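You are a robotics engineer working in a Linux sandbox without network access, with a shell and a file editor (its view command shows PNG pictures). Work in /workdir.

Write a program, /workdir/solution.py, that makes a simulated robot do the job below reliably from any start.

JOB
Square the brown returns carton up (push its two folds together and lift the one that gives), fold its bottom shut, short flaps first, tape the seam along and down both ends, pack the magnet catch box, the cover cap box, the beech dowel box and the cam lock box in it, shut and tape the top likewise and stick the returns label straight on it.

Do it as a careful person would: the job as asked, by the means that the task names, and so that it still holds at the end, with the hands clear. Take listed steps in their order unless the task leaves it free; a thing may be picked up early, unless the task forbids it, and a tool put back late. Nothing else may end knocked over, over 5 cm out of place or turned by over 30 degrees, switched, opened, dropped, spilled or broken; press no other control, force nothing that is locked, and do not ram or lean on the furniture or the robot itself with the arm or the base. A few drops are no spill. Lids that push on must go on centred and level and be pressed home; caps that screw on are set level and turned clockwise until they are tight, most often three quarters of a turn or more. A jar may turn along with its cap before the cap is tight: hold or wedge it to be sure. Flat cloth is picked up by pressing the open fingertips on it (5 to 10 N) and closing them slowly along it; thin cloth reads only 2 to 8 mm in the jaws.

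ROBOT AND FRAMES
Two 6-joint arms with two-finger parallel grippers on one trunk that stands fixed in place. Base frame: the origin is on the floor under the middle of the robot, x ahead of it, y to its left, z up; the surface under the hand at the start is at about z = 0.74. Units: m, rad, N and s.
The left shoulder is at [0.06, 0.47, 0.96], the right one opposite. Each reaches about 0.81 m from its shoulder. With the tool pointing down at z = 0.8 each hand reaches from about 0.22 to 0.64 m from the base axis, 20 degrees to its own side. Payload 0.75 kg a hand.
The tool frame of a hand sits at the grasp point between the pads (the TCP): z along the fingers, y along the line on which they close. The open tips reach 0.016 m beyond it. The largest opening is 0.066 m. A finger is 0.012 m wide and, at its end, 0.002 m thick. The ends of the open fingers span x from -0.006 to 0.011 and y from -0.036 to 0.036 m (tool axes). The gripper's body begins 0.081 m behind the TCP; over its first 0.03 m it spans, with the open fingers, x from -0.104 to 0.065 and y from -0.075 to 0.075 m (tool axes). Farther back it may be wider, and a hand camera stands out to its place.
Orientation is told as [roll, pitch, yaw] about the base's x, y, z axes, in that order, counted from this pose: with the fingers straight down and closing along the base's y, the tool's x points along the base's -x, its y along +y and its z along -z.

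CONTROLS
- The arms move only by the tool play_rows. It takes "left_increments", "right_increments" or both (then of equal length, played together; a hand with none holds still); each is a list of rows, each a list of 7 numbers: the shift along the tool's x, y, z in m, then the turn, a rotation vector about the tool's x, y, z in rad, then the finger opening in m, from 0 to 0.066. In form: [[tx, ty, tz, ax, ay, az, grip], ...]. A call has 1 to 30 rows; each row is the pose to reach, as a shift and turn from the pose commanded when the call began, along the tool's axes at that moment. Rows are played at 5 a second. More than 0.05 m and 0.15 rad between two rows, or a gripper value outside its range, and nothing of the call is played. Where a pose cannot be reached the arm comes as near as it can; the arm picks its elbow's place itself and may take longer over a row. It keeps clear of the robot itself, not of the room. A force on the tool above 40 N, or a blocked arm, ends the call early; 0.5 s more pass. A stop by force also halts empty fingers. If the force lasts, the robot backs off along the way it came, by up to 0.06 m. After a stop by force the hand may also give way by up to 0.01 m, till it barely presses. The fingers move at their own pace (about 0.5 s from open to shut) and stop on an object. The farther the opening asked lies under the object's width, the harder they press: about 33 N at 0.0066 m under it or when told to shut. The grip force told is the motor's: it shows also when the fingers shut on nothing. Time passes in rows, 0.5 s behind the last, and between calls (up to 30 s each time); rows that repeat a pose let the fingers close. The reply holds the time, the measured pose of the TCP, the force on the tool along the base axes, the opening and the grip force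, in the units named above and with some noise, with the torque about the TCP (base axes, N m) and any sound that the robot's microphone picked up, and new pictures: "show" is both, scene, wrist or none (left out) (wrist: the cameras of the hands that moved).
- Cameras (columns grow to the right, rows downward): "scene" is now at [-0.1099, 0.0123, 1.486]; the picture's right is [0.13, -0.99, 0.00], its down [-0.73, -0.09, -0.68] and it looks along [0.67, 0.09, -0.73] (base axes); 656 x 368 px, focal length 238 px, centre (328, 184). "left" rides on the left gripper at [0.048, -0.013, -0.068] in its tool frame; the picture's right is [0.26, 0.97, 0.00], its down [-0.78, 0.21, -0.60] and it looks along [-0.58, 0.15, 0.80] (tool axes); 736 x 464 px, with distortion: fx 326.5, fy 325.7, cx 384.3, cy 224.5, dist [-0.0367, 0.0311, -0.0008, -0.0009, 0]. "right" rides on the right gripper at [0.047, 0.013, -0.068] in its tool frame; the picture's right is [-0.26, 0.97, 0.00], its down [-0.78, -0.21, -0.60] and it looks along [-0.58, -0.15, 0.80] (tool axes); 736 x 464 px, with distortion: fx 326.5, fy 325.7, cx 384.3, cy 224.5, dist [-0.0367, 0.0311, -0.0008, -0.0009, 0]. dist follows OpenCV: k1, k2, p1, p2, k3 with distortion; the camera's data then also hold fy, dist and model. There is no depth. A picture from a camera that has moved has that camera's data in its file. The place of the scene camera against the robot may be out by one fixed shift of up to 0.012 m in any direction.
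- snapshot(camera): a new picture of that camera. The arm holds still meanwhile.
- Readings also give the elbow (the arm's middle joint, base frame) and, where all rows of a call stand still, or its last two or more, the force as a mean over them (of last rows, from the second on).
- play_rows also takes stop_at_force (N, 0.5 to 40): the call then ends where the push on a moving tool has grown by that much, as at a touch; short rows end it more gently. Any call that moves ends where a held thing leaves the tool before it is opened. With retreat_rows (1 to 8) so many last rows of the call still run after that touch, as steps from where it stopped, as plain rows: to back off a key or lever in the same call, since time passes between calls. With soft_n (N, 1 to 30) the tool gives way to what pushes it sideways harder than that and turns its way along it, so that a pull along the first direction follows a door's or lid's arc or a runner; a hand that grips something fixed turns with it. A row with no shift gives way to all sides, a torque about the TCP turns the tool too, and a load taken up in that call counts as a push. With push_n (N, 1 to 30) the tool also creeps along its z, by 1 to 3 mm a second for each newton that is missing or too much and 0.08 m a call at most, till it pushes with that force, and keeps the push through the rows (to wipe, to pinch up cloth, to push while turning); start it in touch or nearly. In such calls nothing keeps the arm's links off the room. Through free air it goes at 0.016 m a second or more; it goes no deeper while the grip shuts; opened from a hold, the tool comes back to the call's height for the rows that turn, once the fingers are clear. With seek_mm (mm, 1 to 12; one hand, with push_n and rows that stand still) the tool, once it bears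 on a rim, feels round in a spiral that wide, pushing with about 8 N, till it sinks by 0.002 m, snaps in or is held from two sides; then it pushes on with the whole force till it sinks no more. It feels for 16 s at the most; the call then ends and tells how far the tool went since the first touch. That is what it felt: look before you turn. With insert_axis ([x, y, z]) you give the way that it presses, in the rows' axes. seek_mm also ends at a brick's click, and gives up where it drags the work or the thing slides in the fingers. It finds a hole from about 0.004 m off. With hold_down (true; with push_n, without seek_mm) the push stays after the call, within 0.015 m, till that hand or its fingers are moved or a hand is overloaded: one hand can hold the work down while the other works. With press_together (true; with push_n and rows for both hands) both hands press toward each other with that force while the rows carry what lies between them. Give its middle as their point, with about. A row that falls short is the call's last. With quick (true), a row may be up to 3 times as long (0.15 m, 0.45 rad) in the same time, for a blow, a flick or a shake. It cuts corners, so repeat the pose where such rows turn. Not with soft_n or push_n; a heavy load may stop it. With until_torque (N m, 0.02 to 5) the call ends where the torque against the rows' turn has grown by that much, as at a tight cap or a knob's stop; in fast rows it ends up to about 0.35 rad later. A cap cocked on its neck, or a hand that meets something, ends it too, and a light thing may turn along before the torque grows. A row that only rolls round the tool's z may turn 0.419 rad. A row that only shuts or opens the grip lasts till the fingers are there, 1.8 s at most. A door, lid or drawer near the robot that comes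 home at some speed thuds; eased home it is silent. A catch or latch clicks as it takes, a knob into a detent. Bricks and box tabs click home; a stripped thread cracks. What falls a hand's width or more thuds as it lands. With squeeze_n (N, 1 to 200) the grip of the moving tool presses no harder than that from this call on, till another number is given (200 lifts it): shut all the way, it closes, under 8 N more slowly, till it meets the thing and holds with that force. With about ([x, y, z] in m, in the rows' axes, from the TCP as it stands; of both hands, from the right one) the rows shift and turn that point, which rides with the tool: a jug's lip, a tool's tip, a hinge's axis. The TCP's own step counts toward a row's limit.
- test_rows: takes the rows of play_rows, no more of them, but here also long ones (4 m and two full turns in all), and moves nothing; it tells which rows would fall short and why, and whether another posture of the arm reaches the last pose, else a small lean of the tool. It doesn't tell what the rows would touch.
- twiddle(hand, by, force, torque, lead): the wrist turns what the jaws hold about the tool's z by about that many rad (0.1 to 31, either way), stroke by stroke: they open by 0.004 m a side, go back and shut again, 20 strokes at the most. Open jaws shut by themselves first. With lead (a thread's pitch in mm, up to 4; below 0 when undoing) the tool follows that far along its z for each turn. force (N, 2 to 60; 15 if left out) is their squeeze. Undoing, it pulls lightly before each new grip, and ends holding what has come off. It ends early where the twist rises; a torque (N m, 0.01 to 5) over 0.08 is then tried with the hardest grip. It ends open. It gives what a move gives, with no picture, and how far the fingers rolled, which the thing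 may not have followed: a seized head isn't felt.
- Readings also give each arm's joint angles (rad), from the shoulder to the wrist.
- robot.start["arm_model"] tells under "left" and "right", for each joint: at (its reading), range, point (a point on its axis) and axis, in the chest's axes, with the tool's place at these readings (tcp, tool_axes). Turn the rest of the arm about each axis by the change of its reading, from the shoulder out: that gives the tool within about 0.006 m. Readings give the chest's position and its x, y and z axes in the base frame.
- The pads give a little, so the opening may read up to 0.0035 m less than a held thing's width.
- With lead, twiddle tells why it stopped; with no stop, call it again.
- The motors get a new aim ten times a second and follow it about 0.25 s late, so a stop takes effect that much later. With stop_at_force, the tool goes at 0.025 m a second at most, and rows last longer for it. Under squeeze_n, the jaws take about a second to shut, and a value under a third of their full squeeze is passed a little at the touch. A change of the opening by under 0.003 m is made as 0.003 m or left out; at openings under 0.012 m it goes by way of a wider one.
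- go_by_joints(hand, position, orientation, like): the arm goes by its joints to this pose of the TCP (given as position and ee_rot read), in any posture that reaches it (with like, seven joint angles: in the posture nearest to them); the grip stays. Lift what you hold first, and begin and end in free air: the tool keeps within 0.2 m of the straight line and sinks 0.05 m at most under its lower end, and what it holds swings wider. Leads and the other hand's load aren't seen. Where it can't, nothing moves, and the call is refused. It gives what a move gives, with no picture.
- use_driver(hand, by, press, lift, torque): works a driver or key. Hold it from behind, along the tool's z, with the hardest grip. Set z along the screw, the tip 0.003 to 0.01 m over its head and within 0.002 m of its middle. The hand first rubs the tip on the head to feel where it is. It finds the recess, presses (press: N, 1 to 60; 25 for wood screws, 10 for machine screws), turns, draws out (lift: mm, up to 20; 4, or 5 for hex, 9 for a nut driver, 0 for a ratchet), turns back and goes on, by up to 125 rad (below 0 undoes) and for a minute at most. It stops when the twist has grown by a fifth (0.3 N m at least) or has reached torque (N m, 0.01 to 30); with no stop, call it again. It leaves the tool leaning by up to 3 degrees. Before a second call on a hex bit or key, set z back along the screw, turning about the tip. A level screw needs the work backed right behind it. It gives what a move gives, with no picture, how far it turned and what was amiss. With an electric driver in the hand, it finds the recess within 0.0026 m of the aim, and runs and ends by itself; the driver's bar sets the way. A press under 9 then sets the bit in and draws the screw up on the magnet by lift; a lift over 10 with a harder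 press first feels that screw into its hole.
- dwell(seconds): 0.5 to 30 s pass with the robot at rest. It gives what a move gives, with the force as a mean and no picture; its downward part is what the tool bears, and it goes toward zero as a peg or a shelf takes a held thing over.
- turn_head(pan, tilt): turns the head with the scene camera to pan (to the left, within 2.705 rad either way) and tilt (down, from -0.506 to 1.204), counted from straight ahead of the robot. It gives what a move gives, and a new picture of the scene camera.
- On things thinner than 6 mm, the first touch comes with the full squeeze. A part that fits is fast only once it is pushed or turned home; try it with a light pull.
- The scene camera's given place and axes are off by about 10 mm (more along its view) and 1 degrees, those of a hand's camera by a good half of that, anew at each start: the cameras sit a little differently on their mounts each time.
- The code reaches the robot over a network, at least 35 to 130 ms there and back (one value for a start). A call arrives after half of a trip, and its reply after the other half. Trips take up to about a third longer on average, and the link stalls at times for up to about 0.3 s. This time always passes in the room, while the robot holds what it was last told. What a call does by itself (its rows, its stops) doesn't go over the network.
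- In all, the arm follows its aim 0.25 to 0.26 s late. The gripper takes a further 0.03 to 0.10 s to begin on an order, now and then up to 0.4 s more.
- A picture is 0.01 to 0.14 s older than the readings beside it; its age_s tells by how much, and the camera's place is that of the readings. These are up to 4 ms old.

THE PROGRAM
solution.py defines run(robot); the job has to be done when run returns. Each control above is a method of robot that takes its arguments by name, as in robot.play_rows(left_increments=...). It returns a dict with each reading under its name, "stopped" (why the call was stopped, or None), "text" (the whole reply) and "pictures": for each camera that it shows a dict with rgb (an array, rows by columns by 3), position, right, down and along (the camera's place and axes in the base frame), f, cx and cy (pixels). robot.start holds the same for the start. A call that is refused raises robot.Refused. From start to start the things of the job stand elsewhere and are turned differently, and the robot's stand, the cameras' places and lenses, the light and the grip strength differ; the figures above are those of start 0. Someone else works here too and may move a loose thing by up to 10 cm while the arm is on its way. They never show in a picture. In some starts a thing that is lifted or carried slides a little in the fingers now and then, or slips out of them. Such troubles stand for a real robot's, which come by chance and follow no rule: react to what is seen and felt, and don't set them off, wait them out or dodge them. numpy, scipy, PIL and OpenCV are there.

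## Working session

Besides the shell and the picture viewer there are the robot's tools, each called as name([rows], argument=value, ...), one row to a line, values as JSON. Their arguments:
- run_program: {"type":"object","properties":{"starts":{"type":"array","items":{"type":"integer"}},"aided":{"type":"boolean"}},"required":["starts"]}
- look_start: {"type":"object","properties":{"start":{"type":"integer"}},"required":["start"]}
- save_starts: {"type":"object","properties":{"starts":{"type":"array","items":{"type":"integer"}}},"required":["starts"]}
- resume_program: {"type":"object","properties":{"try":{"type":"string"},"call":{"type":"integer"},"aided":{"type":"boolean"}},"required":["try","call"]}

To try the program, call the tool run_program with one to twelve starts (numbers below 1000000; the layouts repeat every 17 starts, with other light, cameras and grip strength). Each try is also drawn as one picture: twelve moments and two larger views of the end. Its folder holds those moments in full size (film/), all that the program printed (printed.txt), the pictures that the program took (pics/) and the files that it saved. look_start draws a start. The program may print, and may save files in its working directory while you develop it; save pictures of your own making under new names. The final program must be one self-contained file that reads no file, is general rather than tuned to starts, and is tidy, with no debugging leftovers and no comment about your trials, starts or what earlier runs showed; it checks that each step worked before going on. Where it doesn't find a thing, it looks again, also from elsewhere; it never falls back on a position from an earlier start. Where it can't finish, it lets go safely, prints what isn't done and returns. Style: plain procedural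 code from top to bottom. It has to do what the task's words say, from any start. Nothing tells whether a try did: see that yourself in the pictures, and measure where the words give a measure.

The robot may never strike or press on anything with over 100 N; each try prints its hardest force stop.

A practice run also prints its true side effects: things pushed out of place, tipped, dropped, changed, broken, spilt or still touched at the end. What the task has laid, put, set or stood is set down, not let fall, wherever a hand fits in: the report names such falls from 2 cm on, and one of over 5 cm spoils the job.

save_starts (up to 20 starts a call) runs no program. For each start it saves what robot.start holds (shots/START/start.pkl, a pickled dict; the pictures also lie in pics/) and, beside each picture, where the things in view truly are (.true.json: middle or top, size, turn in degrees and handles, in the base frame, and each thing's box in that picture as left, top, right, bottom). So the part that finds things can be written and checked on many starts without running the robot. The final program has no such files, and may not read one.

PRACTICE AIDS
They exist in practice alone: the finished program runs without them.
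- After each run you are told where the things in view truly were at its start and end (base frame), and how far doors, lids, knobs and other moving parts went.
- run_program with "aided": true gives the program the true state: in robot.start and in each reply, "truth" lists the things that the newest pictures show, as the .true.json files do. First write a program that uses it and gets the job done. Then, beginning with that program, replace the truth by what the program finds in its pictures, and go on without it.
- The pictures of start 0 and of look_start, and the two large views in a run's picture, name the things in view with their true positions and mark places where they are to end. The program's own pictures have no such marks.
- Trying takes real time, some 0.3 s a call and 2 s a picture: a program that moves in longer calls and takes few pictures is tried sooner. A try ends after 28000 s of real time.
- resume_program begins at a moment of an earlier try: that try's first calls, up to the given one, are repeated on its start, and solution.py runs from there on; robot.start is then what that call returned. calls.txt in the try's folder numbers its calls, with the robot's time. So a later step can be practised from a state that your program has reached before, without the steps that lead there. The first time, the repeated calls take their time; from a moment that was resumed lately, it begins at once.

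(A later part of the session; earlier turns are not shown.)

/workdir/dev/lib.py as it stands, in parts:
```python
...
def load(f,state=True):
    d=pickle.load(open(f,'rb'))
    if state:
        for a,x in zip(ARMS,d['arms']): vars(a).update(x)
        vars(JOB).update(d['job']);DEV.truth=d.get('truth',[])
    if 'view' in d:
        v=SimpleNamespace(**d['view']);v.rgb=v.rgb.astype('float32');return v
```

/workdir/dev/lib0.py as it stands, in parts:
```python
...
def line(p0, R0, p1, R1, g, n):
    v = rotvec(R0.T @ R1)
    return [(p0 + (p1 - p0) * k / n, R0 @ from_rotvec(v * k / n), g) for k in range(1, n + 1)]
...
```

View /tmp/bottoms.png

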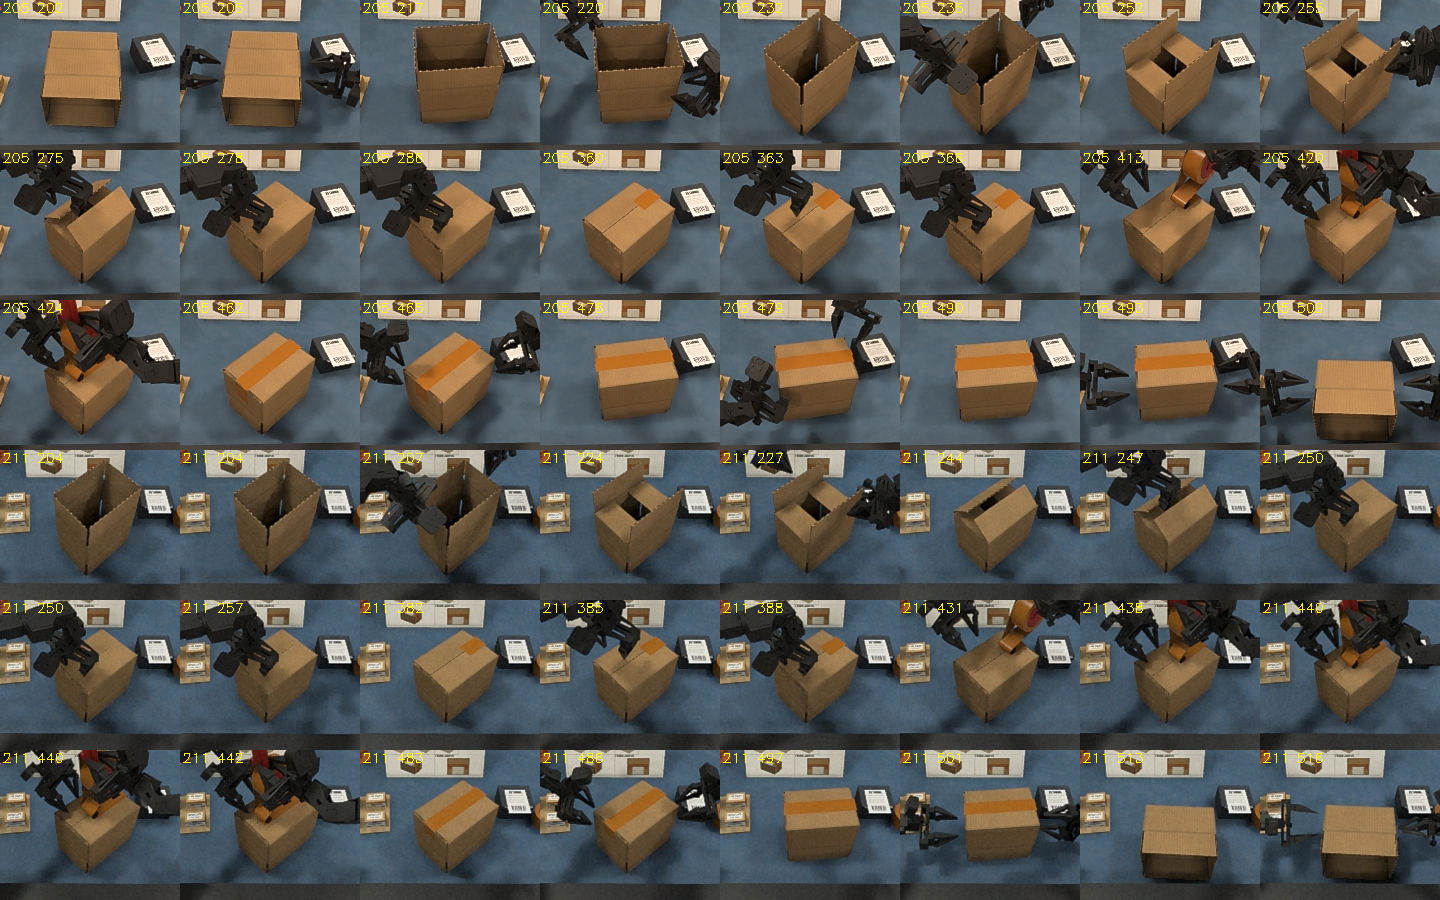

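View /workdir/runs/093_start211/film.png

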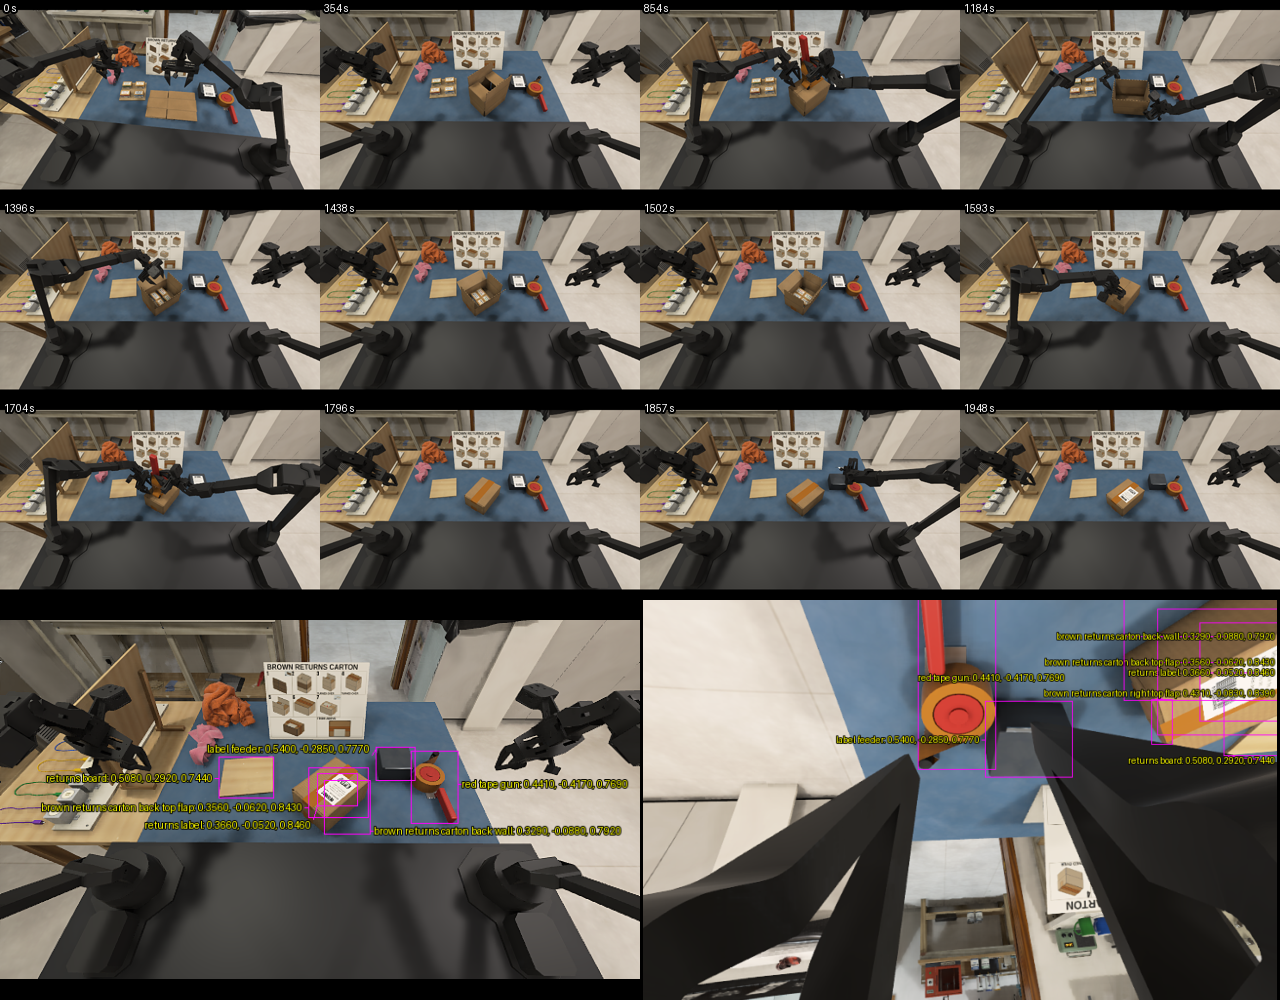

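```bash
cd /workdir; python3 - <<'E'
import glob,cv2,numpy as np
bottom=dict(zip(range(200,212),(349,366,342,323,343,462,352,335,449,350,353,483)))
num=lambda f:int(f.split('/')[-1].split('_')[0])
def crop(f,label,half=52,size=236):
    im=cv2.imread(f);r=im[110:270,270:400].astype(int);m=(r[...,2]-r[...,0]>25)
    y,x=np.nonzero(m);cx,cy=int(np.median(x))+270,int(np.median(y))+110
    c=cv2.resize(im[cy-half:cy+half,cx-half:cx+half],(size,size),interpolation=cv2.INTER_CUBIC)
    cv2.putText(c,label,(2,14),0,.5,(0,255,255),1);return c
cells=[]
for s,b in bottom.items():
    fs=sorted(glob.glob('runs/093_start%d/pics/*_scene.png'%s),key=num);n=[num(f) for f in fs]
    k=n.index(b)
    cells.append(np.hstack([crop(fs[k],'%d bottom'%s,60),crop(fs[k+2],'%d turned'%s,60),crop(fs[-3],'%d top'%s)]))
cv2.imwrite('/tmp/ends.png',np.vstack([np.hstack(cells[k:k+2]) for k in range(0,12,2)]))
c=[]
for s in (204,205,211):
    im=cv2.imread(sorted(glob.glob('runs/093_start%d/film/*.png'%s))[-1]);x,y={204:(318,207),205:(313,208),211:(315,203)}[s]
    c.append(cv2.resize(np.clip(im[y-32:y+32,x-32:x+32]*1.5,0,255).astype('uint8'),(448,448),interpolation=cv2.INTER_CUBIC))
cv2.imwrite('/tmp/near.png',np.hstack(c))
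E
```

```text
(no output)
```

View /tmp/ends.png

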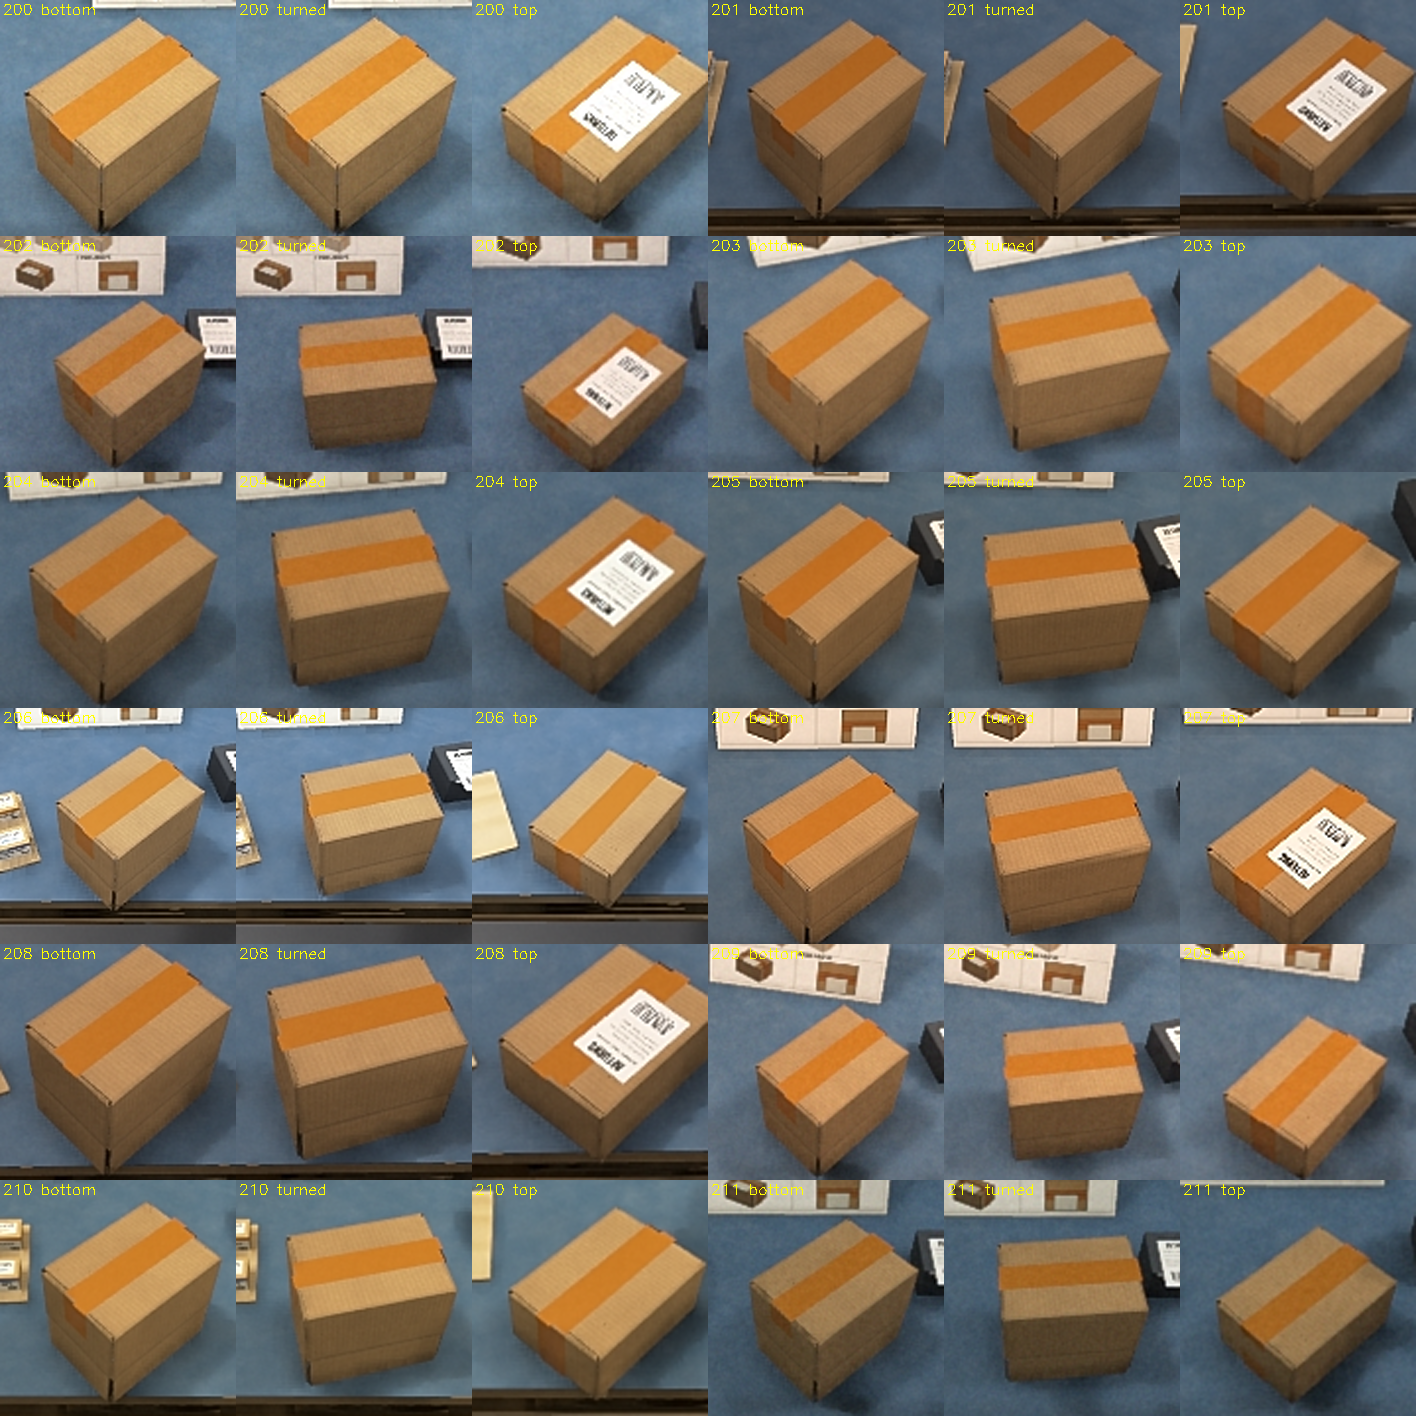

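View /tmp/near.png

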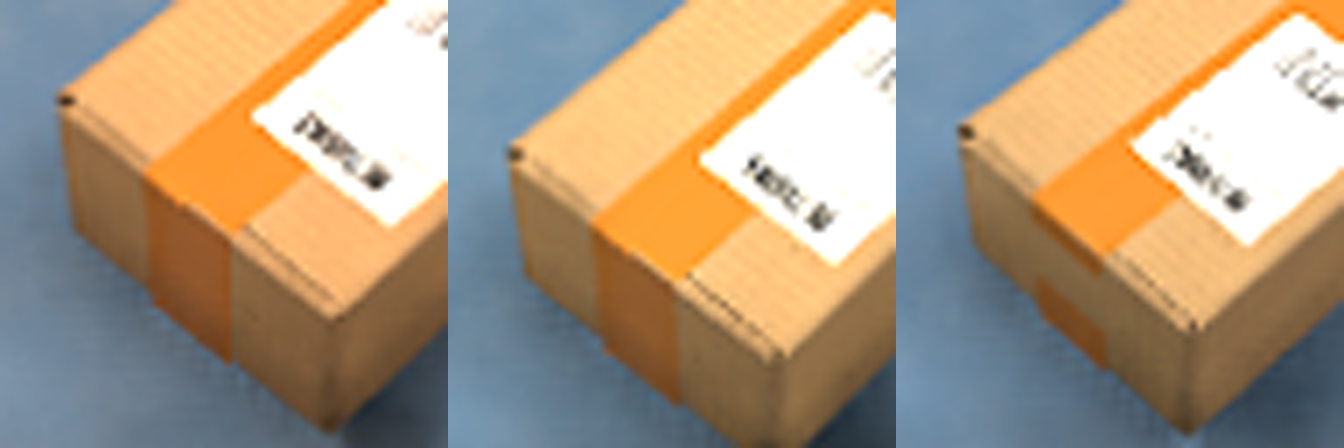

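```bash
cd /workdir; python3 - <<'E'
import glob,cv2,json,numpy as np
ends={200:(.428,.006,-44),201:(.428,.006,-43),202:(.416,.048,-43),203:(.430,.008,-44),204:(.438,.008,-44),205:(.431,.013,-44),206:(.419,.036,-37),207:(.437,.026,-44),208:(.436,.004,-45),209:(.424,.009,-39),210:(.433,.010,-44),211:(.437,.021,-45)}
num=lambda f:int(f.split('/')[-1].split('_')[0]);cells=[]
for s,(x,y,a) in ends.items():
    f=sorted(glob.glob('runs/093_start%d/pics/*_scene.png'%s),key=num)[-3];j=json.load(open(f[:-3]+'json'))
    a=np.radians(a);L=np.array([np.cos(a),np.sin(a),0]);W=np.array([np.sin(a),-np.cos(a),0])
    c=np.array([x,y,.74])+.075*W-.109*L
    u,v=np.meshgrid(np.linspace(-.11,.11,330),np.linspace(.14,-.04,270))
    P=c+u[...,None]*W+v[...,None]*np.array([0,0,1.])-np.array(j['position'])
    d=P@np.array(j['along']);px=j['f']*(P@np.array(j['right']))/d+j['cx'];py=j['f']*(P@np.array(j['down']))/d+j['cy']
    w=cv2.remap(cv2.imread(f),px.astype('f'),py.astype('f'),cv2.INTER_CUBIC).astype(float)
    w=np.clip(w*170/np.median(w[90:180,90:240,2]),0,255).astype('uint8')
    cv2.line(w,(6,180),(6,255),(255,255,255),2);cv2.putText(w,'5cm',(10,225),0,.45,(255,255,255),1);cv2.putText(w,str(s),(4,18),0,.6,(0,255,255),2);cells.append(w)
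cv2.imwrite('/tmp/walls.png',np.vstack([np.hstack(cells[k:k+4]) for k in (0,4,8)]))
E
```

```text
(no output)
```

View /tmp/walls.png

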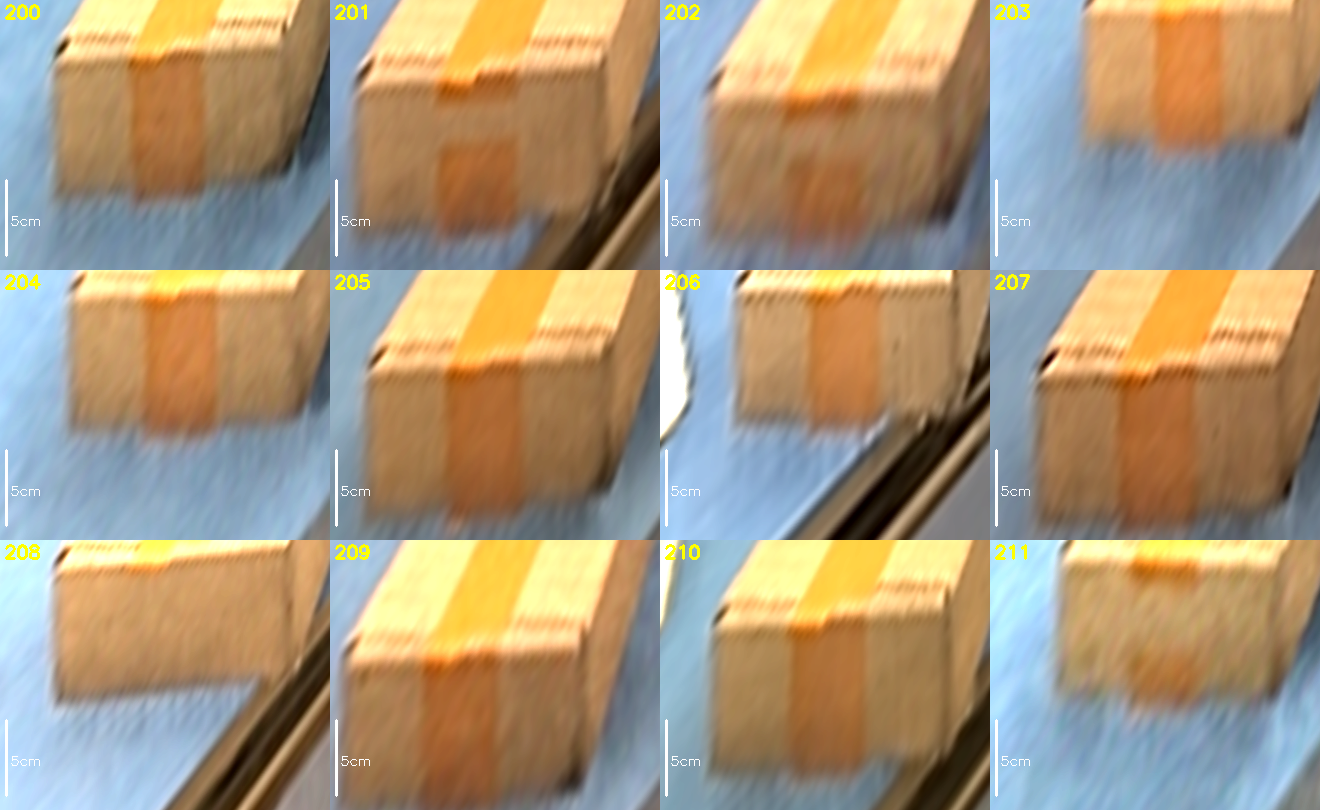

